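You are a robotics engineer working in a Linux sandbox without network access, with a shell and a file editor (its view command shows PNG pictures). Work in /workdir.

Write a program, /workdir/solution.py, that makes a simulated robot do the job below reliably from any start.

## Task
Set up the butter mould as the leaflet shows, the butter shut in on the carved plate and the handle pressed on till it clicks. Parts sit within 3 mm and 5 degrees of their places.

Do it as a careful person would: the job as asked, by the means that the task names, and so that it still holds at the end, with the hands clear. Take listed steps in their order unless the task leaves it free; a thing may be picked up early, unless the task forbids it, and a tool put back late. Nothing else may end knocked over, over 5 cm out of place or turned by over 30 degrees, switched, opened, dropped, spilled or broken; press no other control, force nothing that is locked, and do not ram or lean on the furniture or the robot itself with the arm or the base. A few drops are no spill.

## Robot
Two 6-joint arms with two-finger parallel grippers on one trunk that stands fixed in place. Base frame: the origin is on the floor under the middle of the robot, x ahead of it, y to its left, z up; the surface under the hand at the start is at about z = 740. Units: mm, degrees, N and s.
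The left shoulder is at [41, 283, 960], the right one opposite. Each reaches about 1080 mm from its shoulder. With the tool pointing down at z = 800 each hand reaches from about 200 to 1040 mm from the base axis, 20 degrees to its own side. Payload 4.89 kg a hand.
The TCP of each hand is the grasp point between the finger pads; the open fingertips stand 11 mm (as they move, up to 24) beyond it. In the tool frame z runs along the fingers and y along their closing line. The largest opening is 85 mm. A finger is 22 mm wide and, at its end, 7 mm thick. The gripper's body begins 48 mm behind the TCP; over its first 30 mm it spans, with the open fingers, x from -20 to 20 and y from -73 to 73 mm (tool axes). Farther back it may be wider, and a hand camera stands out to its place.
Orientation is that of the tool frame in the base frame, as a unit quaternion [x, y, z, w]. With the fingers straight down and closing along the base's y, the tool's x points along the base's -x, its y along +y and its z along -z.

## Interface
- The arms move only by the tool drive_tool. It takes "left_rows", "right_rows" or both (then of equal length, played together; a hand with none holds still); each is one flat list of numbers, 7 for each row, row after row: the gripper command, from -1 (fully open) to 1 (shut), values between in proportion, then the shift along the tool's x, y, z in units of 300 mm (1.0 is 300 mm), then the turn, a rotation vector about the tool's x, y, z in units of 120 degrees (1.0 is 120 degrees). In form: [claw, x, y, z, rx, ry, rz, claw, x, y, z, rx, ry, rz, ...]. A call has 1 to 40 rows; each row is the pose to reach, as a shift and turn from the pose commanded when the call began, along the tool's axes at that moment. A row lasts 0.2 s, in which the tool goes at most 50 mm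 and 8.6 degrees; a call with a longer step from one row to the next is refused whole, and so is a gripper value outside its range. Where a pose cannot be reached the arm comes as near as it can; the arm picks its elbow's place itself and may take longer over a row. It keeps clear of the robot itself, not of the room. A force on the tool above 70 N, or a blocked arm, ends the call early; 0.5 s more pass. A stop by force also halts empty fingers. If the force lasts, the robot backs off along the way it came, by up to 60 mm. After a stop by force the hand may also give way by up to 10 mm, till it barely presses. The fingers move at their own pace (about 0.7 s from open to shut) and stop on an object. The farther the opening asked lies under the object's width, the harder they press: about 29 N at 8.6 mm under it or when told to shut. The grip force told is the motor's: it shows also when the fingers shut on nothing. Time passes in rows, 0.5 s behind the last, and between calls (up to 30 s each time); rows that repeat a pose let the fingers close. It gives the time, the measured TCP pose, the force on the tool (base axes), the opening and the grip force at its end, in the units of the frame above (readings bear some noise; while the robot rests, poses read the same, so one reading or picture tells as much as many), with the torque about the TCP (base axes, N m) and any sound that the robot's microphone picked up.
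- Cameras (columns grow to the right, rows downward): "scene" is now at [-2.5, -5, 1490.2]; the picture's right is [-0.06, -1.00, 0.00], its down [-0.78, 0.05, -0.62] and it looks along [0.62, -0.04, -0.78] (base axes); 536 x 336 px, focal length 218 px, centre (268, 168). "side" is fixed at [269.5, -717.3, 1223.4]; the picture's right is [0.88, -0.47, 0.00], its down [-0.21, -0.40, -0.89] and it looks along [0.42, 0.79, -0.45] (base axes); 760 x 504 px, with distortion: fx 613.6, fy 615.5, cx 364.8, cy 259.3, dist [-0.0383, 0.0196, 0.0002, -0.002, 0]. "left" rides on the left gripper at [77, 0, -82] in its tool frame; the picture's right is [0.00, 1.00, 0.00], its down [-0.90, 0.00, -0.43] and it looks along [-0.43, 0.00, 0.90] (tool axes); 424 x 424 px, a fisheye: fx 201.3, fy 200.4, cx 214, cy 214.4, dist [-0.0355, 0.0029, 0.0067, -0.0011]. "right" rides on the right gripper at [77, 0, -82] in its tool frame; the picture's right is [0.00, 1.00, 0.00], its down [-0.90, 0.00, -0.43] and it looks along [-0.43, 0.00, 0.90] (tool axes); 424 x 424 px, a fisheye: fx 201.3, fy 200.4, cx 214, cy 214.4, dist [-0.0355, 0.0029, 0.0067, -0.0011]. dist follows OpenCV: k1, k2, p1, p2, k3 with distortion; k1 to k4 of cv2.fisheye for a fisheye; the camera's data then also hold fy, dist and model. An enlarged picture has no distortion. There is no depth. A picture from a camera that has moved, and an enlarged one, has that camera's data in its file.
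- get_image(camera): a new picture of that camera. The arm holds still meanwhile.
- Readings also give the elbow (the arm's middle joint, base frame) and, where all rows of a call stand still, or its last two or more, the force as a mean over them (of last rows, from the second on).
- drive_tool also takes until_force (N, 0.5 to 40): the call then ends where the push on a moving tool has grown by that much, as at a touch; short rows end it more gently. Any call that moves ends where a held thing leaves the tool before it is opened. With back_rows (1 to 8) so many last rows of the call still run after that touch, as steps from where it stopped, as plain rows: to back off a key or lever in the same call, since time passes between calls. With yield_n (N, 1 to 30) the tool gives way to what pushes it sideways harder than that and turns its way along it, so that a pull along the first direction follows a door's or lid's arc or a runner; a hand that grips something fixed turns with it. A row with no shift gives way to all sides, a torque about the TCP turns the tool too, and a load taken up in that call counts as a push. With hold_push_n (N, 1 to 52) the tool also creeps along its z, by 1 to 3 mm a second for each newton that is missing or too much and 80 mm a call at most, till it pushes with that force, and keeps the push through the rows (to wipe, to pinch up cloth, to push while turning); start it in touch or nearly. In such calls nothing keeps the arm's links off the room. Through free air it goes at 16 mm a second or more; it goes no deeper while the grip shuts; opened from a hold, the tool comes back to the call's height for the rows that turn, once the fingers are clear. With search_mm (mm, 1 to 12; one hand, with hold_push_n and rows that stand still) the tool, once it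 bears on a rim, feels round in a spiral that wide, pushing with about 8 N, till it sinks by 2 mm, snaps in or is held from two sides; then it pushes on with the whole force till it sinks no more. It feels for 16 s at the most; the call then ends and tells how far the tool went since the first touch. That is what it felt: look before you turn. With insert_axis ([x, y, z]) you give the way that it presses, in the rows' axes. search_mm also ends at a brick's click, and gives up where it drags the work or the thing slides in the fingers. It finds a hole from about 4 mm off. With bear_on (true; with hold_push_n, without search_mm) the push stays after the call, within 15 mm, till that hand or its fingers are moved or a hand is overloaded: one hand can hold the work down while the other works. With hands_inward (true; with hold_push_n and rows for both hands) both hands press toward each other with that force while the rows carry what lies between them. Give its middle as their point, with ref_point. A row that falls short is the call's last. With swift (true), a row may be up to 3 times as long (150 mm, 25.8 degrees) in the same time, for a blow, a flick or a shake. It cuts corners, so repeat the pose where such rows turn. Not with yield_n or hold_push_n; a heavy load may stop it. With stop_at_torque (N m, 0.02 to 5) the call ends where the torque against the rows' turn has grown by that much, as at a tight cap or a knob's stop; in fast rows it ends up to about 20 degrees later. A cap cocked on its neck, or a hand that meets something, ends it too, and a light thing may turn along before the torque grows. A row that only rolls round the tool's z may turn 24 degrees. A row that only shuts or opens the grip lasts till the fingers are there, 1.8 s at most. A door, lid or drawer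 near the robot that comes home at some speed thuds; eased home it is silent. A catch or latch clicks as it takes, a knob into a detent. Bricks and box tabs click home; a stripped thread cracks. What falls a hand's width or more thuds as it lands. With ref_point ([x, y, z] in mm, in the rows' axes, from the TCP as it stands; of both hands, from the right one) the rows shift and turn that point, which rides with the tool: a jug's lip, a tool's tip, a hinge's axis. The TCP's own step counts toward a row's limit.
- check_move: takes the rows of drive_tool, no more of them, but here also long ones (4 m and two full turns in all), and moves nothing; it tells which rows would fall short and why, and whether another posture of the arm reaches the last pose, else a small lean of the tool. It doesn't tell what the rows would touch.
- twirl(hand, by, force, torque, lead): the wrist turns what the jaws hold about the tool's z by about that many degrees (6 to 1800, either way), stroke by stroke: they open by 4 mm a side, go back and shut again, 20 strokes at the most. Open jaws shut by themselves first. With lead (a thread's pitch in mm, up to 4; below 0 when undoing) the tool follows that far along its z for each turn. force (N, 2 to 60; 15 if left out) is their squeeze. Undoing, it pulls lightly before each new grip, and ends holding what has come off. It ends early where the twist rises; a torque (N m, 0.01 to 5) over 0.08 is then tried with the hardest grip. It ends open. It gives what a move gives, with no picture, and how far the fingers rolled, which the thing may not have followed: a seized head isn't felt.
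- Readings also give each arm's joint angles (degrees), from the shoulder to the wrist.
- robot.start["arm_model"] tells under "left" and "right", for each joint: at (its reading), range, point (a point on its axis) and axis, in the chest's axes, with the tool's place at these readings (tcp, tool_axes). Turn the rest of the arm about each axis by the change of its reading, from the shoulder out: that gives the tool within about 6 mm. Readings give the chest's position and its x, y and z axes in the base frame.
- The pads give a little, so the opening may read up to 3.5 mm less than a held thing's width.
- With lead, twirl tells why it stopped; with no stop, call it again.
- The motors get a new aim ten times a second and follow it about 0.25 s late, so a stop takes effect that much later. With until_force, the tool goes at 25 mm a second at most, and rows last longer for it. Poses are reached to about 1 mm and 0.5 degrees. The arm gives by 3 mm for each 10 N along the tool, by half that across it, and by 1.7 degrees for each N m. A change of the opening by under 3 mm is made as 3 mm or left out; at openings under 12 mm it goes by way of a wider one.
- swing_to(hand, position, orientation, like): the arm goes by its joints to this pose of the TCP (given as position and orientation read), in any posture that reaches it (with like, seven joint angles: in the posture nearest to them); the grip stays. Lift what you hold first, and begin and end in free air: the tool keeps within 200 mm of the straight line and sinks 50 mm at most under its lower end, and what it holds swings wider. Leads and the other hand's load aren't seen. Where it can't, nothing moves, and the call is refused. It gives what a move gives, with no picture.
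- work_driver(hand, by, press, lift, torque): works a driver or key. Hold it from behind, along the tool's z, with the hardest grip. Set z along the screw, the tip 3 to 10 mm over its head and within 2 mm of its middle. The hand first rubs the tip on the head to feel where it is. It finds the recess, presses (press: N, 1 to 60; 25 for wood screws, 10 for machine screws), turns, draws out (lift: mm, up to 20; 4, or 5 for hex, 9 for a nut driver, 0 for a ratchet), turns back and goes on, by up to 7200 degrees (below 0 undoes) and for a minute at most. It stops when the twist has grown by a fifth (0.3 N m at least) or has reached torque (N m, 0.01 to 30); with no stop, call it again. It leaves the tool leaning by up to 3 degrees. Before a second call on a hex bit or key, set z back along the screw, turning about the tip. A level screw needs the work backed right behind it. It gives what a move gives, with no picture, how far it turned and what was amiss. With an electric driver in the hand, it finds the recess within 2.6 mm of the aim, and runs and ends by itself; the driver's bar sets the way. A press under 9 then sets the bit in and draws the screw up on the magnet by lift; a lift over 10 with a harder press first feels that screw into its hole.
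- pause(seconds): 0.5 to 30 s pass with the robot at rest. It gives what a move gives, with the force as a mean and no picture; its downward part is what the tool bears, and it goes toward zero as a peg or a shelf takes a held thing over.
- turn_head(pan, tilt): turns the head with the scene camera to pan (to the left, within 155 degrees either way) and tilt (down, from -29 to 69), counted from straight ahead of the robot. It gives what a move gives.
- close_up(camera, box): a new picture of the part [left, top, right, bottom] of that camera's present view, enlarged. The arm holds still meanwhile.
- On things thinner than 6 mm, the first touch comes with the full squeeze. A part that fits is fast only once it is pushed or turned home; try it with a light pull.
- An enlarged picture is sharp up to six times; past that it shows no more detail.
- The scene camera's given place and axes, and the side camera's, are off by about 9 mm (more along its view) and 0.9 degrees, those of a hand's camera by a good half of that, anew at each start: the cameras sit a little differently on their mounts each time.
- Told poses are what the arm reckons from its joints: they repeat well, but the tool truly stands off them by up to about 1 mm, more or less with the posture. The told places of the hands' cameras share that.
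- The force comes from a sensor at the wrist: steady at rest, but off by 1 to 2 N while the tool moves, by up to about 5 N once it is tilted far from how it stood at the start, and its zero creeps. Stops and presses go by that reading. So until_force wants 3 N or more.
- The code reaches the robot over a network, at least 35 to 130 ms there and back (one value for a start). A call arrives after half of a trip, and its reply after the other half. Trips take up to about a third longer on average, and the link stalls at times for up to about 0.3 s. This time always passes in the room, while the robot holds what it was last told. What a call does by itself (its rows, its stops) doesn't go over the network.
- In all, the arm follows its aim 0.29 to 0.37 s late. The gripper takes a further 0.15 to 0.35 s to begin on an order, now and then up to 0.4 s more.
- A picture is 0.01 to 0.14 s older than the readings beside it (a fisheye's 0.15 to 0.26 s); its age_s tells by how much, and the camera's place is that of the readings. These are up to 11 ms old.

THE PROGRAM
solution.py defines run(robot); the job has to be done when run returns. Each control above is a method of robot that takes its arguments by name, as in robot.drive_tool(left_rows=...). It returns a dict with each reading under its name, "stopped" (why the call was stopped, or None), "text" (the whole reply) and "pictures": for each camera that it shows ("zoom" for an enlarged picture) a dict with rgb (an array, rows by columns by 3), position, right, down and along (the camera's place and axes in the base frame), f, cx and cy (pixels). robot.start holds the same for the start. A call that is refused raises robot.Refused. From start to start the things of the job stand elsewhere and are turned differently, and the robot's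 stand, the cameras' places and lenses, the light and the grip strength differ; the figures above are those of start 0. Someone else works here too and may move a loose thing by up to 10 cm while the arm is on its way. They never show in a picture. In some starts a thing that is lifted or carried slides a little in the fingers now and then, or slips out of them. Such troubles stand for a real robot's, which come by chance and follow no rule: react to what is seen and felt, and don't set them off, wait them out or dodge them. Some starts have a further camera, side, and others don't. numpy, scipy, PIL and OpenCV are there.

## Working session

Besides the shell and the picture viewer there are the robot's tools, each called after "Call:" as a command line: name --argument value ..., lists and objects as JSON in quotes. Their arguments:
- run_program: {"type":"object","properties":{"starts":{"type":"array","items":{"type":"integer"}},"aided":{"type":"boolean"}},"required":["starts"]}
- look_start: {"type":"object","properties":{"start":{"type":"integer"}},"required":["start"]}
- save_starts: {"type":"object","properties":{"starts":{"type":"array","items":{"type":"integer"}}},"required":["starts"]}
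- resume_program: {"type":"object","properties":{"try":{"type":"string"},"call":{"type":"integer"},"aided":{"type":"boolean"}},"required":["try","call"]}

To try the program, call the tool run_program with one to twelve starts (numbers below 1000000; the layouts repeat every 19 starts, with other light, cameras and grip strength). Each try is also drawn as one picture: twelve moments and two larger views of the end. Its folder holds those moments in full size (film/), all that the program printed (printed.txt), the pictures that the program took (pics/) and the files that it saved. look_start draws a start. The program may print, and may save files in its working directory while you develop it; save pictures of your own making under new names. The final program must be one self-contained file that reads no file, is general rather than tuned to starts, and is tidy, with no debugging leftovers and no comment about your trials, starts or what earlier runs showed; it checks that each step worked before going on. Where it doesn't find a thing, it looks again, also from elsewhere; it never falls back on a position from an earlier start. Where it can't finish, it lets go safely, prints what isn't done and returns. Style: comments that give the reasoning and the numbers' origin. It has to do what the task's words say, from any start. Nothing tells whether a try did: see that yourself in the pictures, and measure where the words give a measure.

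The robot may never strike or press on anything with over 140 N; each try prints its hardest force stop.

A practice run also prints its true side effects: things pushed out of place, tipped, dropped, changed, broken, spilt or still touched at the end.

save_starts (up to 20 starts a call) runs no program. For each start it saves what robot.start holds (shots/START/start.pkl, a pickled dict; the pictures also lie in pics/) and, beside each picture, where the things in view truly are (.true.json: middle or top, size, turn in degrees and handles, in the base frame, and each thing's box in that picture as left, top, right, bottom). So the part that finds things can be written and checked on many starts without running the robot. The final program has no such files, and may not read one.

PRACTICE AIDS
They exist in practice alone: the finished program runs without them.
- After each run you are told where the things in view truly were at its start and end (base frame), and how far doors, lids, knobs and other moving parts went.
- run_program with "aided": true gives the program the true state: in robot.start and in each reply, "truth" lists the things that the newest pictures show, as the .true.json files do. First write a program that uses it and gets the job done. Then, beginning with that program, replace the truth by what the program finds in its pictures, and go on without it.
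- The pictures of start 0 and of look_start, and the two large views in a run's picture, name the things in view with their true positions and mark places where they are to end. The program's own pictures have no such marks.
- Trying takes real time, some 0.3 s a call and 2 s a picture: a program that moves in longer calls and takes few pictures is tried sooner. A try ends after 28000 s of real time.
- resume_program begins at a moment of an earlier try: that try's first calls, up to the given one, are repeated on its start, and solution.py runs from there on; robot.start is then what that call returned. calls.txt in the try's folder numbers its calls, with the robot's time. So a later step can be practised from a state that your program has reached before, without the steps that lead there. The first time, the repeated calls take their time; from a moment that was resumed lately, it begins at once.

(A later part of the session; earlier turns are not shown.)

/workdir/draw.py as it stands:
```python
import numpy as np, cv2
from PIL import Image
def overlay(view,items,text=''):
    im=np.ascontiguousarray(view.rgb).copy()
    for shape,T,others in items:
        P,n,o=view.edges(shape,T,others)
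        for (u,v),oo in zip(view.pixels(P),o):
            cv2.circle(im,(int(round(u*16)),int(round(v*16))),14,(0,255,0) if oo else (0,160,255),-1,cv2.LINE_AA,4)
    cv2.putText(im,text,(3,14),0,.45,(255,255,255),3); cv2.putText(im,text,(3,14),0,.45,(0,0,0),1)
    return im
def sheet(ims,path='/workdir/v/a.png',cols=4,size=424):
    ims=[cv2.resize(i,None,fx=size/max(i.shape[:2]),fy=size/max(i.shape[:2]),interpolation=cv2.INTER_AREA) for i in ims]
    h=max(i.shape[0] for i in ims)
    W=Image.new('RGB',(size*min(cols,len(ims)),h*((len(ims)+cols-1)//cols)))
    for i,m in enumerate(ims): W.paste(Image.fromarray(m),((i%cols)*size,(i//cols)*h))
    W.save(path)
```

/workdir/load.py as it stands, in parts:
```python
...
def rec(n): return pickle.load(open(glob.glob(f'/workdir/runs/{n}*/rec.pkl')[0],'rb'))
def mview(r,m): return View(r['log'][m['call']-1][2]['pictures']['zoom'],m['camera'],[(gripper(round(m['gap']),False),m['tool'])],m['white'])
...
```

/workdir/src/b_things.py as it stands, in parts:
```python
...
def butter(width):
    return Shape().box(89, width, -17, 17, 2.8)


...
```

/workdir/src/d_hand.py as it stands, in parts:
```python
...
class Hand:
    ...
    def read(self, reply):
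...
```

Call:
run_program --starts '[3,7,10,12,15]' --aided true

```text
start 3: the program ran to its end; ended at 403 s after 183 calls; force stops 0; side effects: none; picture: runs/026_start3/film.png
truly, at the start (base frame, mm): carved plate middle [761.0, -299.0, 761.0], turned -34.0 degrees; long mould side middle [745.0, 150.0, 786.0], turned -90.0 degrees; short mould end middle [870.0, 150.0, 780.0], turned -90.0 degrees; long mould side middle [805.0, 150.0, 786.0], turned -90.0 degrees; short mould end middle [930.0, 150.0, 780.0], turned -90.0 degrees; cold butter pat middle [638.0, -160.0, 757.0], turned 104.0 degrees; mould presser middle [947.0, -268.0, 771.0], turned 120.0 degrees; presser handle middle [963.0, -173.0, 773.0], turned 47.0 degrees; grooved marble slab middle [785.0, -50.0, 765.0], turned -90.0 degrees; butter board middle [835.0, -50.0, 752.0], turned -90.0 degrees
truly, at the end (base frame, mm): carved plate middle [761.0, -299.0, 761.0], turned -34.0 degrees; long mould side middle [792.0, 49.0, 783.0], turned -93.0 degrees; short mould end middle [940.0, -65.0, 780.0], turned 138.0 degrees; long mould side middle [777.0, 150.0, 769.0], turned -90.0 degrees; short mould end middle [918.0, 166.0, 792.0], turned -90.0 degrees; cold butter pat middle [638.0, -160.0, 757.0], turned 104.0 degrees; mould presser middle [938.0, -271.0, 771.0], turned 120.0 degrees; presser handle middle [963.0, -173.0, 773.0], turned 47.0 degrees; butter mould leaflet middle [1129.0, -59.0, 873.0], turned -96.0 degrees; butter board middle [835.0, -50.0, 752.0], turned -90.0 degrees; grooved marble slab middle [785.0, -50.0, 765.0], turned -90.0 degrees; pastry board middle [830.0, -50.0, 534.0], turned -90.0 degrees
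truly, parts that move: linen top drawer slides from 0 (shut) to 230 (open) mm: 0 at the start, 0 to 0 on the way, 0 at the end; linen second drawer slides from 0 (shut) to 230 (open) mm: -0 at the start, -0 to -0 on the way, -0 at the end
0] cpu 0
120   284 sight_load held [-3.3 -0.1 30.0 179.9 5.9 -179.8] [738.0 152.4 822.1 -13.8 -5.5 91.2] {'sup': 0.92} F -1.4 sq 31.2 cpu 0
120   284 pick_up gap 10.0 31.2 N cpu 1
dropped 2 4 [752.7 -10.3 835.1 -2.7 -1.1 90.1] [([792.0, 49.0, 783.0], -93.0, 90), ([777.0, 150.0, 769.0], -90.0, 90)]
137   320 inspect carved plate True [760.7 -299.1 761.4 -0.5 0.2 145.8] {'sup': 1.0, 'col': 0.99, 'rgb': '0.32 0.38 -0.43 -0.31 -0.79 -0.54'} cpu 0
138   320 plan right seat=True up=[0. 0. 1.] roll=0 w=46 open=70 lean=1 yaw=-34 held=[-0.0 0.0 23.6 180.0 0.0 0.0] cpu 2
144   334 sight_load held [-0.1 0.0 24.3 179.8 -0.3 -0.2] [760.5 -298.8 791.0 -0.4 -0.1 146.0] {'sup': 1.0} F -0.8 sq 32.1 cpu 0
144   334 pick_up gap 46.4 32.1 N cpu 1
dropped 0 1 [763.7 -267.8 810.0 -0.4 -0.1 139.0] [([761.0, -299.0, 761.0], -34.0, 0)]
160   363 inspect presser True [947.1 -268.1 771.0 1.4 -0.7 120.7] {'sup': 0.98, 'col': 0.97, 'rgb': '0.14 0.20 -0.34 -0.26 -0.44 -0.21'} cpu 0
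161   363 plan right seat=True up=[0. 0. 1.] roll=0 w=46 open=70 lean=2 yaw=-59 held=[-0.0 0.0 7.6 180.0 0.0 0.0] cpu 1
167   376 sight_load held [-0.3 -0.4 8.7 179.9 -0.6 0.0] [947.2 -268.1 799.8 0.7 -0.0 120.4] {'sup': 0.9} F -1.3 sq 31.4 cpu 0
167   376 pick_up gap 46.4 31.4 N cpu 1
dropped 6 0 [936.9 -268.5 876.0 0.8 -0.0 120.5] [([938.0, -271.0, 771.0], 120.0, 0)]
183   402 inspect handle True [963.0 -173.3 773.3 0.0 2.0 144.9] {'sup': 0.96, 'col': 0.96, 'rgb': '0.31 0.41 -0.48 -0.27 -0.91 -0.63'} cpu 0
Traceback (most recent call last):
  File "solution.py", line 1628, in run
    try: (globals().get('job') or _run)(robot)
         ~~~~~~~~~~~~~~~~~~~~~~~~~~~~~~^^^^^^^
  File "solution.py", line 1640, in job
    t=j.plan(part); j.pick_up(part,t); hand=t.hand
  File "solution.py", line 1574, in g
    out=f(self,*a,**k)
  File "solution.py", line 1345, in plan
    for transfer in itertools.islice(self.planner(part).transfers(self.hands_for(part.T[:3, 3])), 40):
                                     ~~~~~~~~~~~~^^^^^^
  File "solution.py", line 1342, in planner
    return Planner(part.kind, part.T, self.seat_of(part), Room(self.things(part)), self.free_spots(part))
                                      ~~~~~~~~~~~~^^^^^^
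  File "solution.py", line 1331, in seat_of
    return moved(self.slab @ part.seat, (presser.T - self.slab @ presser.seat)[:3, 3] * (1, 1, 0))
                                         ~~~~~~~~~~^~~~~~~~~~~~~~~~~~~~~~~~~~
TypeError: unsupported operand type(s) for -: 'NoneType' and 'float'

start 7: the program ran to its end; ended at 356 s after 179 calls; force stops 0; side effects: none; picture: runs/026_start7/film.png
truly, at the start (base frame, mm): carved plate middle [749.0, -22.0, 761.0], turned 99.0 degrees; long mould side middle [595.0, 150.0, 786.0], turned -90.0 degrees; short mould end middle [720.0, 150.0, 780.0], turned -90.0 degrees; long mould side middle [655.0, 150.0, 786.0], turned -90.0 degrees; short mould end middle [780.0, 150.0, 780.0], turned -90.0 degrees; cold butter pat middle [492.0, -209.0, 757.0], turned 94.0 degrees; mould presser middle [560.0, -327.0, 771.0], turned 50.0 degrees; presser handle middle [665.0, -235.0, 773.0], turned -34.0 degrees; grooved marble slab middle [635.0, -50.0, 765.0], turned -90.0 degrees; butter board middle [685.0, -50.0, 752.0], turned -90.0 degrees; butter mould leaflet middle [1019.0, -126.0, 873.0], turned -92.0 degrees; linen top drawer middle [834.0, -665.0, 754.0], slid to 0.0 (shut 0.0, open 230.0)
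truly, at the end (base frame, mm): carved plate middle [691.0, -37.0, 787.0], turned 95.0 degrees; long mould side middle [601.0, 68.0, 808.0], turned -90.0 degrees; short mould end middle [715.0, 150.0, 780.0], turned -90.0 degrees; long mould side middle [655.0, 150.0, 786.0], turned -90.0 degrees; short mould end middle [801.0, -27.0, 780.0], turned 91.0 degrees; cold butter pat middle [492.0, -209.0, 757.0], turned 94.0 degrees; mould presser middle [581.0, -255.0, 771.0], turned 61.0 degrees; presser handle middle [665.0, -235.0, 773.0], turned -34.0 degrees; grooved marble slab middle [635.0, -50.0, 765.0], turned -90.0 degrees; butter board middle [685.0, -50.0, 752.0], turned -90.0 degrees; butter mould leaflet middle [1019.0, -126.0, 873.0], turned -92.0 degrees; gingerbread roof panel middle [807.0, -298.0, 544.0], turned 0.0 degrees; pastry board middle [680.0, -50.0, 534.0], turned -90.0 degrees
truly, parts that move: linen top drawer slides from 0 (shut) to 230 (open) mm: 0 at the start, 0 to 0 on the way, 0 at the end
 cpu 0
116   236 sight_load held [-0.5 0.3 35.7 -179.6 -0.1 -0.0] [596.0 149.2 815.7 0.5 -0.2 89.8] {'sup': 0.98} F -0.9 sq 39.9 cpu 1
116   236 pick_up gap 10.0 39.9 N cpu 1
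dropped 2 3 [601.7 29.2 834.3 0.2 -0.1 89.9] [([601.0, 68.0, 808.0], -90.0, 8), ([655.0, 150.0, 786.0], -90.0, 0)]
132   264 inspect carved plate True [748.7 -22.2 761.5 -0.1 -0.1 98.9] {'sup': 1.0, 'col': 0.99, 'rgb': '0.32 0.37 -0.40 -0.31 -0.73 -0.49'} cpu 0
133   264 plan left seat=True up=[0. 0. 1.] roll=0 w=46 open=70 lean=0 yaw=-81 held=[-0.0 0.0 23.6 180.0 0.0 0.0] cpu 6
139   282 sight_load held [-0.3 0.4 25.2 179.8 0.1 0.1] [749.2 -22.6 790.7 -0.1 -0.7 99.0] {'sup': 1.0} F -0.6 sq 39.5 cpu 0
139   282 pick_up gap 46.4 39.5 N cpu 1
dropped 0 3 [634.7 -50.7 809.3 -0.0 -0.0 90.0] [([691.0, -37.0, 787.0], 95.0, 0)]
156   314 inspect presser True [559.8 -326.9 771.5 0.3 0.6 50.1] {'sup': 0.99, 'col': 1.0, 'rgb': '0.15 0.21 -0.34 -0.29 -0.53 -0.31'} cpu 0
157   314 plan right seat=True up=[0. 0. 1.] roll=0 w=46 open=70 lean=1 yaw=50 held=[0.0 0.0 5.6 180.0 0.0 180.0] cpu 1
163   324 sight_load held [-0.1 0.3 6.7 179.9 1.1 -179.9] [559.7 -326.8 800.9 0.1 -0.4 50.1] {'sup': 0.95} F -1.2 sq 39.4 cpu 0
163   324 pick_up gap 46.4 39.4 N cpu 1
   [164] heard: thud
dropped 6 4 [591.8 -208.4 875.3 0.0 -0.2 67.2] [([581.0, -255.0, 771.0], 61.0, 0)]
179   356 inspect handle True [664.9 -234.9 773.4 -0.1 0.4 -118.8] {'sup': 0.96, 'col': 0.93, 'rgb': '0.31 0.40 -0.46 -0.25 -0.89 -0.66'} cpu 0
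Traceback (most recent call last):
  File "solution.py", line 1628, in run
    try: (globals().get('job') or _run)(robot)
         ~~~~~~~~~~~~~~~~~~~~~~~~~~~~~~^^^^^^^
  File "solution.py", line 1640, in job
    t=j.plan(part); j.pick_up(part,t); hand=t.hand
  File "solution.py", line 1574, in g
    out=f(self,*a,**k)
  File "solution.py", line 1345, in plan
    for transfer in itertools.islice(self.planner(part).transfers(self.hands_for(part.T[:3, 3])), 40):
                                     ~~~~~~~~~~~~^^^^^^
  File "solution.py", line 1342, in planner
    return Planner(part.kind, part.T, self.seat_of(part), Room(self.things(part)), self.free_spots(part))
                                      ~~~~~~~~~~~~^^^^^^
  File "solution.py", line 1331, in seat_of
    return moved(self.slab @ part.seat, (presser.T - self.slab @ presser.seat)[:3, 3] * (1, 1, 0))
                                         ~~~~~~~~~~^~~~~~~~~~~~~~~~~~~~~~~~~~
TypeError: unsupported operand type(s) for -: 'NoneType' and 'float'

start 10: the program ran to its end; ended at 377 s after 178 calls; force stops 0; side effects: none; picture: runs/026_start10/film.png
truly, at the start (base frame, mm): carved plate middle [536.0, -217.0, 761.0], turned 23.0 degrees; long mould side middle [545.0, 250.0, 786.0], turned -90.0 degrees; short mould end middle [670.0, 250.0, 780.0], turned -90.0 degrees; long mould side middle [605.0, 250.0, 786.0], turned -90.0 degrees; short mould end middle [730.0, 250.0, 780.0], turned -90.0 degrees; cold butter pat middle [637.0, -155.0, 769.0], turned -79.0 degrees; mould presser middle [456.0, -73.0, 766.0], turned -66.0 degrees; presser handle middle [777.0, -175.0, 773.0], turned 6.0 degrees; grooved marble slab middle [585.0, 50.0, 765.0], turned -90.0 degrees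; butter board middle [635.0, 50.0, 752.0], turned -90.0 degrees
truly, at the end (base frame, mm): carved plate middle [564.0, -75.0, 769.0], turned 47.0 degrees; long mould side middle [545.0, 248.0, 786.0], turned -90.0 degrees; short mould end middle [611.0, 91.0, 783.0], turned -32.0 degrees; long mould side middle [688.0, 131.0, 764.0], turned -71.0 degrees; short mould end middle [658.0, 187.0, 779.0], turned -61.0 degrees; cold butter pat middle [637.0, -155.0, 769.0], turned -79.0 degrees; mould presser middle [429.0, -45.0, 759.0], turned -113.0 degrees; presser handle middle [777.0, -175.0, 773.0], turned 6.0 degrees; butter mould leaflet middle [951.0, 6.0, 873.0], turned -80.0 degrees; grooved marble slab middle [585.0, 50.0, 765.0], turned -90.0 degrees; butter board middle [635.0, 50.0, 752.0], turned -90.0 degrees; glass middle [1090.0, -380.0, 948.0], turned -90.0 degrees; linen top drawer middle [784.0, -565.0, 754.0], slid to 0.0 (shut 0.0, open 230.0)
truly, parts that move: linen top drawer slides from 0 (shut) to 230 (open) mm: 0 at the start, 0 to 0 on the way, 0 at the end
0.0 0.0 180.0] cpu 0
115   245 sight_load held [0.6 -0.2 35.8 179.4 -0.2 -179.8] [544.3 249.6 816.0 -0.5 0.1 90.0] {'sup': 0.89} F -0.5 sq 27.7 cpu 1
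115   245 pick_up gap 10.0 27.7 N cpu 1
dropped 2 0 [544.6 249.5 834.6 -0.5 0.1 89.9] [([545.0, 248.0, 786.0], -90.0, 0), ([688.0, 131.0, 764.0], -71.0, 88)]
132   280 inspect carved plate True [536.4 -217.2 761.7 -0.8 -0.2 23.5] {'sup': 0.97, 'col': 0.99, 'rgb': '0.32 0.38 -0.44 -0.34 -0.85 -0.57'} cpu 0
133   280 plan right seat=True up=[0. 0. 1.] roll=0 w=46 open=70 lean=1 yaw=24 held=[0.0 0.0 23.6 180.0 0.0 180.0] cpu 2
139   292 sight_load held [-0.1 0.2 23.9 -179.7 0.0 -179.8] [536.1 -216.7 791.6 -0.5 0.3 23.4] {'sup': 1.0} F -0.4 sq 27.9 cpu 0
139   292 pick_up gap 46.4 27.9 N cpu 1
dropped 0 7 [574.5 -9.5 809.6 0.0 0.1 75.2] [([564.0, -75.0, 769.0], 47.0, 17)]
155   324 inspect presser True [456.8 -73.0 765.6 -10.1 4.3 114.4] {'sup': 0.96, 'col': 0.93, 'rgb': '0.13 0.18 -0.34 -0.26 -0.24 -0.07'} cpu 9
156   324 plan right seat=True up=[0. 0. 1.] roll=0 w=46 open=70 lean=11 yaw=-65 held=[-0.0 -0.0 5.6 180.0 0.0 0.0] cpu 1
162   347 sight_load held [0.0 0.1 6.5 179.8 -0.6 0.1] [456.7 -73.1 794.9 -10.1 4.8 114.4] {'sup': 1.0} F -1.4 sq 27.6 cpu 0
162   347 pick_up gap 46.4 27.6 N cpu 1
dropped 6 4 [534.1 0.6 875.6 -4.4 0.8 99.9] [([429.0, -45.0, 759.0], -113.0, 0)]
178   377 inspect handle True [777.4 -175.2 773.4 0.0 0.6 149.4] {'sup': 0.96, 'col': 0.89, 'rgb': '0.30 0.40 -0.47 -0.24 -0.94 -0.61'} cpu 0
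Traceback (most recent call last):
  File "solution.py", line 1628, in run
    try: (globals().get('job') or _run)(robot)
         ~~~~~~~~~~~~~~~~~~~~~~~~~~~~~~^^^^^^^
  File "solution.py", line 1640, in job
    t=j.plan(part); j.pick_up(part,t); hand=t.hand
  File "solution.py", line 1574, in g
    out=f(self,*a,**k)
  File "solution.py", line 1345, in plan
    for transfer in itertools.islice(self.planner(part).transfers(self.hands_for(part.T[:3, 3])), 40):
                                     ~~~~~~~~~~~~^^^^^^
  File "solution.py", line 1342, in planner
    return Planner(part.kind, part.T, self.seat_of(part), Room(self.things(part)), self.free_spots(part))
                                      ~~~~~~~~~~~~^^^^^^
  File "solution.py", line 1331, in seat_of
    return moved(self.slab @ part.seat, (presser.T - self.slab @ presser.seat)[:3, 3] * (1, 1, 0))
                                         ~~~~~~~~~~^~~~~~~~~~~~~~~~~~~~~~~~~~
TypeError: unsupported operand type(s) for -: 'NoneType' and 'float'

start 12: the program ran to its end; ended at 364 s after 181 calls; force stops 0; side effects: none; picture: runs/026_start12/film.png
truly, at the start (base frame, mm): carved plate middle [631.0, -181.0, 761.0], turned 66.0 degrees; long mould side middle [645.0, 250.0, 786.0], turned -90.0 degrees; short mould end middle [770.0, 250.0, 780.0], turned -90.0 degrees; long mould side middle [705.0, 250.0, 786.0], turned -90.0 degrees; short mould end middle [830.0, 250.0, 780.0], turned -90.0 degrees; cold butter pat middle [731.0, -138.0, 769.0], turned 12.0 degrees; mould presser middle [853.0, -156.0, 771.0], turned -29.0 degrees; presser handle middle [572.0, 182.0, 761.0], turned -140.0 degrees; grooved marble slab middle [685.0, 50.0, 765.0], turned -90.0 degrees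; butter board middle [735.0, 50.0, 752.0], turned -90.0 degrees
truly, at the end (base frame, mm): carved plate middle [641.0, -132.0, 761.0], turned 71.0 degrees; long mould side middle [648.0, 172.0, 804.0], turned -87.0 degrees; short mould end middle [779.0, 250.0, 782.0], turned -90.0 degrees; long mould side middle [699.0, 249.0, 786.0], turned -90.0 degrees; short mould end middle [738.0, 211.0, 769.0], turned -90.0 degrees; cold butter pat middle [731.0, -138.0, 769.0], turned 12.0 degrees; mould presser middle [837.0, -153.0, 771.0], turned -35.0 degrees; presser handle middle [572.0, 182.0, 761.0], turned -140.0 degrees; grooved marble slab middle [685.0, 50.0, 765.0], turned -90.0 degrees; butter board middle [735.0, 50.0, 752.0], turned -90.0 degrees; pastry board middle [730.0, 50.0, 534.0], turned -90.0 degrees
truly, parts that move: linen top drawer slides from 0 (shut) to 230 (open) mm: 0 at the start, 0 to 0 on the way, 0 at the end
0] cpu 0
115   235 sight_load held [0.2 0.1 35.9 179.8 0.0 -179.8] [644.6 250.1 815.6 -0.2 -0.1 90.0] {'sup': 0.92} F -0.6 sq 23.8 cpu 1
115   235 pick_up gap 10.1 23.8 N cpu 1
dropped 2 3 [650.9 130.6 835.2 -0.1 -0.0 90.0] [([648.0, 172.0, 804.0], -87.0, 15), ([699.0, 249.0, 786.0], -90.0, 13)]
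132   268 inspect carved plate True [630.5 -179.7 761.8 -0.6 0.0 66.2] {'sup': 1.0, 'col': 0.98, 'rgb': '0.30 0.38 -0.39 -0.30 -0.73 -0.48'} cpu 0
133   268 plan right seat=True up=[0. 0. 1.] roll=0 w=46 open=70 lean=1 yaw=66 held=[0.0 0.0 23.6 180.0 0.0 180.0] cpu 4
139   283 sight_load held [-0.1 0.5 24.0 -179.7 -0.3 179.6] [630.1 -179.7 791.8 -0.2 0.6 66.5] {'sup': 1.0} F -1.0 sq 23.8 cpu 0
139   283 pick_up gap 46.4 23.8 N cpu 1
dropped 0 2 [648.0 -102.9 810.2 -0.1 0.6 74.3] [([641.0, -132.0, 761.0], 71.0, 0)]
155   311 inspect presser True [852.4 -154.8 754.8 -179.3 -0.4 150.7] {'sup': 1.0, 'col': 0.88, 'rgb': '0.14 0.19 -0.33 -0.23 -0.32 -0.12'} cpu 0
157   316 plan left seat=False up=[1. 0. 0.] roll=0 w=46 open=70 lean=30 yaw=-29 held=[9.0 0.0 23.6 0.0 30.0 0.0] cpu 1
163   328 sight_load held [8.3 0.2 25.7 -0.3 30.0 -0.1] [854.5 -157.1 784.2 -179.7 -0.2 150.5] {'sup': 0.8} F -1.1 sq 23.7 cpu 0
163   328 pick_up gap 46.4 23.7 N cpu 1
dropped 6 3 [811.8 -159.8 839.3 -171.5 -7.5 154.5] [([837.0, -153.0, 771.0], -35.0, 0)]
181   364 inspect handle True [572.3 181.9 761.2 0.0 2.1 152.7] {'sup': 0.96, 'col': 0.97, 'rgb': '0.34 0.45 -0.51 -0.28 -0.85 -0.64'} cpu 0
Traceback (most recent call last):
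  File "solution.py", line 1628, in run
    try: (globals().get('job') or _run)(robot)
         ~~~~~~~~~~~~~~~~~~~~~~~~~~~~~~^^^^^^^
  File "solution.py", line 1640, in job
    t=j.plan(part); j.pick_up(part,t); hand=t.hand
  File "solution.py", line 1574, in g
    out=f(self,*a,**k)
  File "solution.py", line 1345, in plan
    for transfer in itertools.islice(self.planner(part).transfers(self.hands_for(part.T[:3, 3])), 40):
                                     ~~~~~~~~~~~~^^^^^^
  File "solution.py", line 1342, in planner
    return Planner(part.kind, part.T, self.seat_of(part), Room(self.things(part)), self.free_spots(part))
                                      ~~~~~~~~~~~~^^^^^^
  File "solution.py", line 1331, in seat_of
    return moved(self.slab @ part.seat, (presser.T - self.slab @ presser.seat)[:3, 3] * (1, 1, 0))
                                         ~~~~~~~~~~^~~~~~~~~~~~~~~~~~~~~~~~~~
TypeError: unsupported operand type(s) for -: 'NoneType' and 'float'

start 15: the program ran to its end; ended at 351 s after 179 calls; force stops 0; side effects: none; picture: runs/026_start15/film.png
truly, at the start (base frame, mm): carved plate middle [507.0, -316.0, 761.0], turned 46.0 degrees; long mould side middle [545.0, 150.0, 786.0], turned -90.0 degrees; short mould end middle [670.0, 150.0, 780.0], turned -90.0 degrees; long mould side middle [605.0, 150.0, 786.0], turned -90.0 degrees; short mould end middle [730.0, 150.0, 780.0], turned -90.0 degrees; cold butter pat middle [617.0, -297.0, 769.0], turned 52.0 degrees; mould presser middle [553.0, -194.0, 771.0], turned -164.0 degrees; presser handle middle [763.0, -153.0, 773.0], turned -117.0 degrees; grooved marble slab middle [585.0, -50.0, 765.0], turned -90.0 degrees; butter board middle [635.0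, -50.0, 752.0], turned -90.0 degrees
truly, at the end (base frame, mm): carved plate middle [467.0, -209.0, 751.0], turned 80.0 degrees; long mould side middle [536.0, 150.0, 788.0], turned -90.0 degrees; short mould end middle [613.0, -17.0, 783.0], turned -31.0 degrees; long mould side middle [700.0, -12.0, 775.0], turned -91.0 degrees; short mould end middle [679.0, 97.0, 792.0], turned -123.0 degrees; cold butter pat middle [617.0, -297.0, 769.0], turned 52.0 degrees; mould presser middle [574.0, -175.0, 771.0], turned -178.0 degrees; presser handle middle [763.0, -153.0, 773.0], turned -117.0 degrees; butter mould leaflet middle [959.0, -103.0, 873.0], turned -84.0 degrees; butter board middle [635.0, -50.0, 752.0], turned -90.0 degrees; grooved marble slab middle [585.0, -50.0, 765.0], turned -90.0 degrees; grooved house base middle [670.0, -50.0, 543.0], turned -90.0 degrees; pastry board middle [630.0, -50.0, 534.0], turned -90.0 degrees
truly, parts that move: linen top drawer slides from 0 (shut) to 230 (open) mm: 0 at the start, 0 to 0 on the way, 0 at the end
 180.0] cpu 0
116   235 sight_load held [0.3 0.2 36.3 -180.0 -0.3 -179.9] [543.9 150.0 816.0 -0.4 0.1 89.8] {'sup': 0.84} F -1.2 sq 42.0 cpu 1
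116   235 pick_up gap 10.1 42.0 N cpu 1
dropped 2 0 [544.2 149.9 834.7 -0.3 0.1 89.8] [([536.0, 150.0, 788.0], -90.0, 18), ([700.0, -12.0, 775.0], -91.0, 123)]
133   268 inspect carved plate True [507.4 -315.4 761.3 -0.7 -0.3 46.3] {'sup': 1.0, 'col': 0.98, 'rgb': '0.32 0.38 -0.40 -0.30 -0.91 -0.64'} cpu 0
134   268 plan right seat=True up=[0. 0. 1.] roll=0 w=46 open=70 lean=1 yaw=46 held=[0.0 0.0 23.6 180.0 0.0 180.0] cpu 4
140   282 sight_load held [-0.5 0.3 24.1 -179.6 0.1 180.0] [507.2 -315.2 790.8 0.2 -0.2 46.3] {'sup': 1.0} F -0.4 sq 41.3 cpu 0
140   282 pick_up gap 46.4 41.3 N cpu 0
dropped 0 3 [474.9 -231.9 809.7 0.1 -0.2 60.8] [([467.0, -209.0, 751.0], 80.0, 7)]
156   311 inspect presser True [553.1 -193.4 771.7 -0.4 0.2 15.6] {'sup': 0.99, 'col': 0.99, 'rgb': '0.15 0.20 -0.35 -0.28 -0.45 -0.23'} cpu 0
157   311 plan right seat=True up=[0. 0. 1.] roll=0 w=46 open=70 lean=0 yaw=16 held=[0.0 0.0 5.6 180.0 0.0 180.0] cpu 1
163   322 sight_load held [0.0 0.1 5.4 -180.0 -0.3 -179.9] [553.2 -193.5 802.1 -0.2 0.9 15.7] {'sup': 0.93} F -0.5 sq 41.5 cpu 0
163   322 pick_up gap 46.4 41.5 N cpu 1
dropped 6 4 [562.6 -150.4 875.7 0.1 0.6 37.9] [([574.0, -175.0, 771.0], -178.0, 0)]
179   351 inspect handle True [763.2 -152.6 773.9 0.0 0.4 155.3] {'sup': 0.97, 'col': 0.94, 'rgb': '0.31 0.41 -0.49 -0.26 -0.94 -0.68'} cpu 0
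Traceback (most recent call last):
  File "solution.py", line 1628, in run
    try: (globals().get('job') or _run)(robot)
         ~~~~~~~~~~~~~~~~~~~~~~~~~~~~~~^^^^^^^
  File "solution.py", line 1640, in job
    t=j.plan(part); j.pick_up(part,t); hand=t.hand
  File "solution.py", line 1574, in g
    out=f(self,*a,**k)
  File "solution.py", line 1345, in plan
    for transfer in itertools.islice(self.planner(part).transfers(self.hands_for(part.T[:3, 3])), 40):
                                     ~~~~~~~~~~~~^^^^^^
  File "solution.py", line 1342, in planner
    return Planner(part.kind, part.T, self.seat_of(part), Room(self.things(part)), self.free_spots(part))
                                      ~~~~~~~~~~~~^^^^^^
  File "solution.py", line 1331, in seat_of
    return moved(self.slab @ part.seat, (presser.T - self.slab @ presser.seat)[:3, 3] * (1, 1, 0))
                                         ~~~~~~~~~~^~~~~~~~~~~~~~~~~~~~~~~~~~
TypeError: unsupported operand type(s) for -: 'NoneType' and 'float'
```

```bash
cd /workdir
cat > t9.py <<'E'
exec(open('load.py').read())
ims=[]
for s in (3,7,10,12,15):
    r=rec(f'026_start{s}')
    for i in (1,2,3,4):
        ms=[m for m in r['marks'] if m['tag']=='drop%d'%i]
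        if ms: ims.append(overlay(mview(r,ms[3]),[],f's{s} p{i}'))
sheet(ims,cols=5,size=390)
E
python3 t9.py; grep -h "^dropped\|^skip" runs/026*/printed.txt | cut -c1-170
```

```text
dropped 3 8 [620.8 103.7 884.6 -0.3 0.0 142.4] [([626.0, 120.0, 806.0], -43.0, 0), ([730.0, 250.0, 780.0], -90.0, 0)]
dropped 1 5 [614.5 49.7 834.6 -0.0 0.0 90.0] [([545.0, 250.0, 786.0], -90.0, 0), ([689.0, 131.0, 764.0], -71.0, 88)]
dropped 4 6 [670.1 187.6 884.6 -0.5 0.2 127.5] [([611.0, 91.0, 783.0], -32.0, 90), ([658.0, 187.0, 779.0], -61.0, 92)]
dropped 2 0 [544.6 249.5 834.6 -0.5 0.1 89.9] [([545.0, 248.0, 786.0], -90.0, 0), ([688.0, 131.0, 764.0], -71.0, 88)]
dropped 0 7 [574.5 -9.5 809.6 0.0 0.1 75.2] [([564.0, -75.0, 769.0], 47.0, 17)]
dropped 6 4 [534.1 0.6 875.6 -4.4 0.8 99.9] [([429.0, -45.0, 759.0], -113.0, 0)]
dropped 3 2 [762.8 229.3 885.2 -0.5 -0.0 82.4] [([779.0, 250.0, 782.0], -90.0, 24), ([830.0, 250.0, 780.0], -90.0, 0)]
dropped 1 1 [706.2 209.8 835.2 -0.3 0.0 89.9] [([645.0, 250.0, 786.0], -90.0, 0), ([706.0, 248.0, 786.0], -90.0, 0)]
dropped 4 7 [756.9 175.7 885.2 -0.3 -0.1 44.9] [([779.0, 250.0, 782.0], -90.0, 25), ([738.0, 211.0, 769.0], -90.0, 90)]
dropped 2 3 [650.9 130.6 835.2 -0.1 -0.0 90.0] [([648.0, 172.0, 804.0], -87.0, 15), ([699.0, 249.0, 786.0], -90.0, 13)]
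dropped 0 2 [648.0 -102.9 810.2 -0.1 0.6 74.3] [([641.0, -132.0, 761.0], 71.0, 0)]
dropped 6 3 [811.8 -159.8 839.3 -171.5 -7.5 154.5] [([837.0, -153.0, 771.0], -35.0, 0)]
dropped 3 8 [620.1 3.3 884.7 -0.8 -0.9 142.3] [([623.0, 11.0, 806.0], -41.0, 0), ([730.0, 150.0, 780.0], -90.0, 0)]
dropped 1 5 [613.6 -50.3 834.7 -0.0 -0.0 89.9] [([545.0, 150.0, 786.0], -90.0, 0), ([700.0, -12.0, 775.0], -91.0, 123)]
dropped 4 6 [669.2 88.2 884.7 -0.1 -0.3 52.4] [([613.0, -17.0, 783.0], -31.0, 90), ([679.0, 97.0, 792.0], -123.0, 0)]
dropped 2 0 [544.2 149.9 834.7 -0.3 0.1 89.8] [([536.0, 150.0, 788.0], -90.0, 18), ([700.0, -12.0, 775.0], -91.0, 123)]
dropped 0 3 [474.9 -231.9 809.7 0.1 -0.2 60.8] [([467.0, -209.0, 751.0], 80.0, 7)]
dropped 6 4 [562.6 -150.4 875.7 0.1 0.6 37.9] [([574.0, -175.0, 771.0], -178.0, 0)]
dropped 3 7 [828.0 23.6 885.0 0.0 -0.1 134.9] [([940.0, -65.0, 780.0], 138.0, 180), ([930.0, 150.0, 780.0], -90.0, 0)]
dropped 1 1 [803.5 109.3 835.1 -4.2 0.5 89.9] [([739.0, 150.0, 786.0], -90.0, 13), ([780.0, 150.0, 775.0], -90.0, 76)]
dropped 4 2 [908.4 136.9 885.8 -0.5 2.7 82.4] [([940.0, -65.0, 780.0], 138.0, 180), ([918.0, 166.0, 792.0], -90.0, 0)]
dropped 2 4 [752.7 -10.3 835.1 -2.7 -1.1 90.1] [([792.0, 49.0, 783.0], -93.0, 90), ([777.0, 150.0, 769.0], -90.0, 90)]
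dropped 0 1 [763.7 -267.8 810.0 -0.4 -0.1 139.0] [([761.0, -299.0, 761.0], -34.0, 0)]
dropped 6 0 [936.9 -268.5 876.0 0.8 -0.0 120.5] [([938.0, -271.0, 771.0], 120.0, 0)]
dropped 3 2 [713.5 127.9 884.3 0.4 -0.1 97.5] [([720.0, 150.0, 780.0], -90.0, 0), ([780.0, 150.0, 780.0], -90.0, 0)]
dropped 1 0 [655.3 149.2 834.3 0.8 -0.2 89.8] [([595.0, 150.0, 786.0], -90.0, 0), ([655.0, 150.0, 786.0], -90.0, 0)]
dropped 4 6 [719.9 86.8 884.3 0.0 0.2 127.4] [([715.0, 150.0, 780.0], -90.0, 14), ([801.0, -27.0, 780.0], 91.0, 180)]
dropped 2 3 [601.7 29.2 834.3 0.2 -0.1 89.9] [([601.0, 68.0, 808.0], -90.0, 8), ([655.0, 150.0, 786.0], -90.0, 0)]
dropped 0 3 [634.7 -50.7 809.3 -0.0 -0.0 90.0] [([691.0, -37.0, 787.0], 95.0, 0)]
dropped 6 4 [591.8 -208.4 875.3 0.0 -0.2 67.2] [([581.0, -255.0, 771.0], 61.0, 0)]
```

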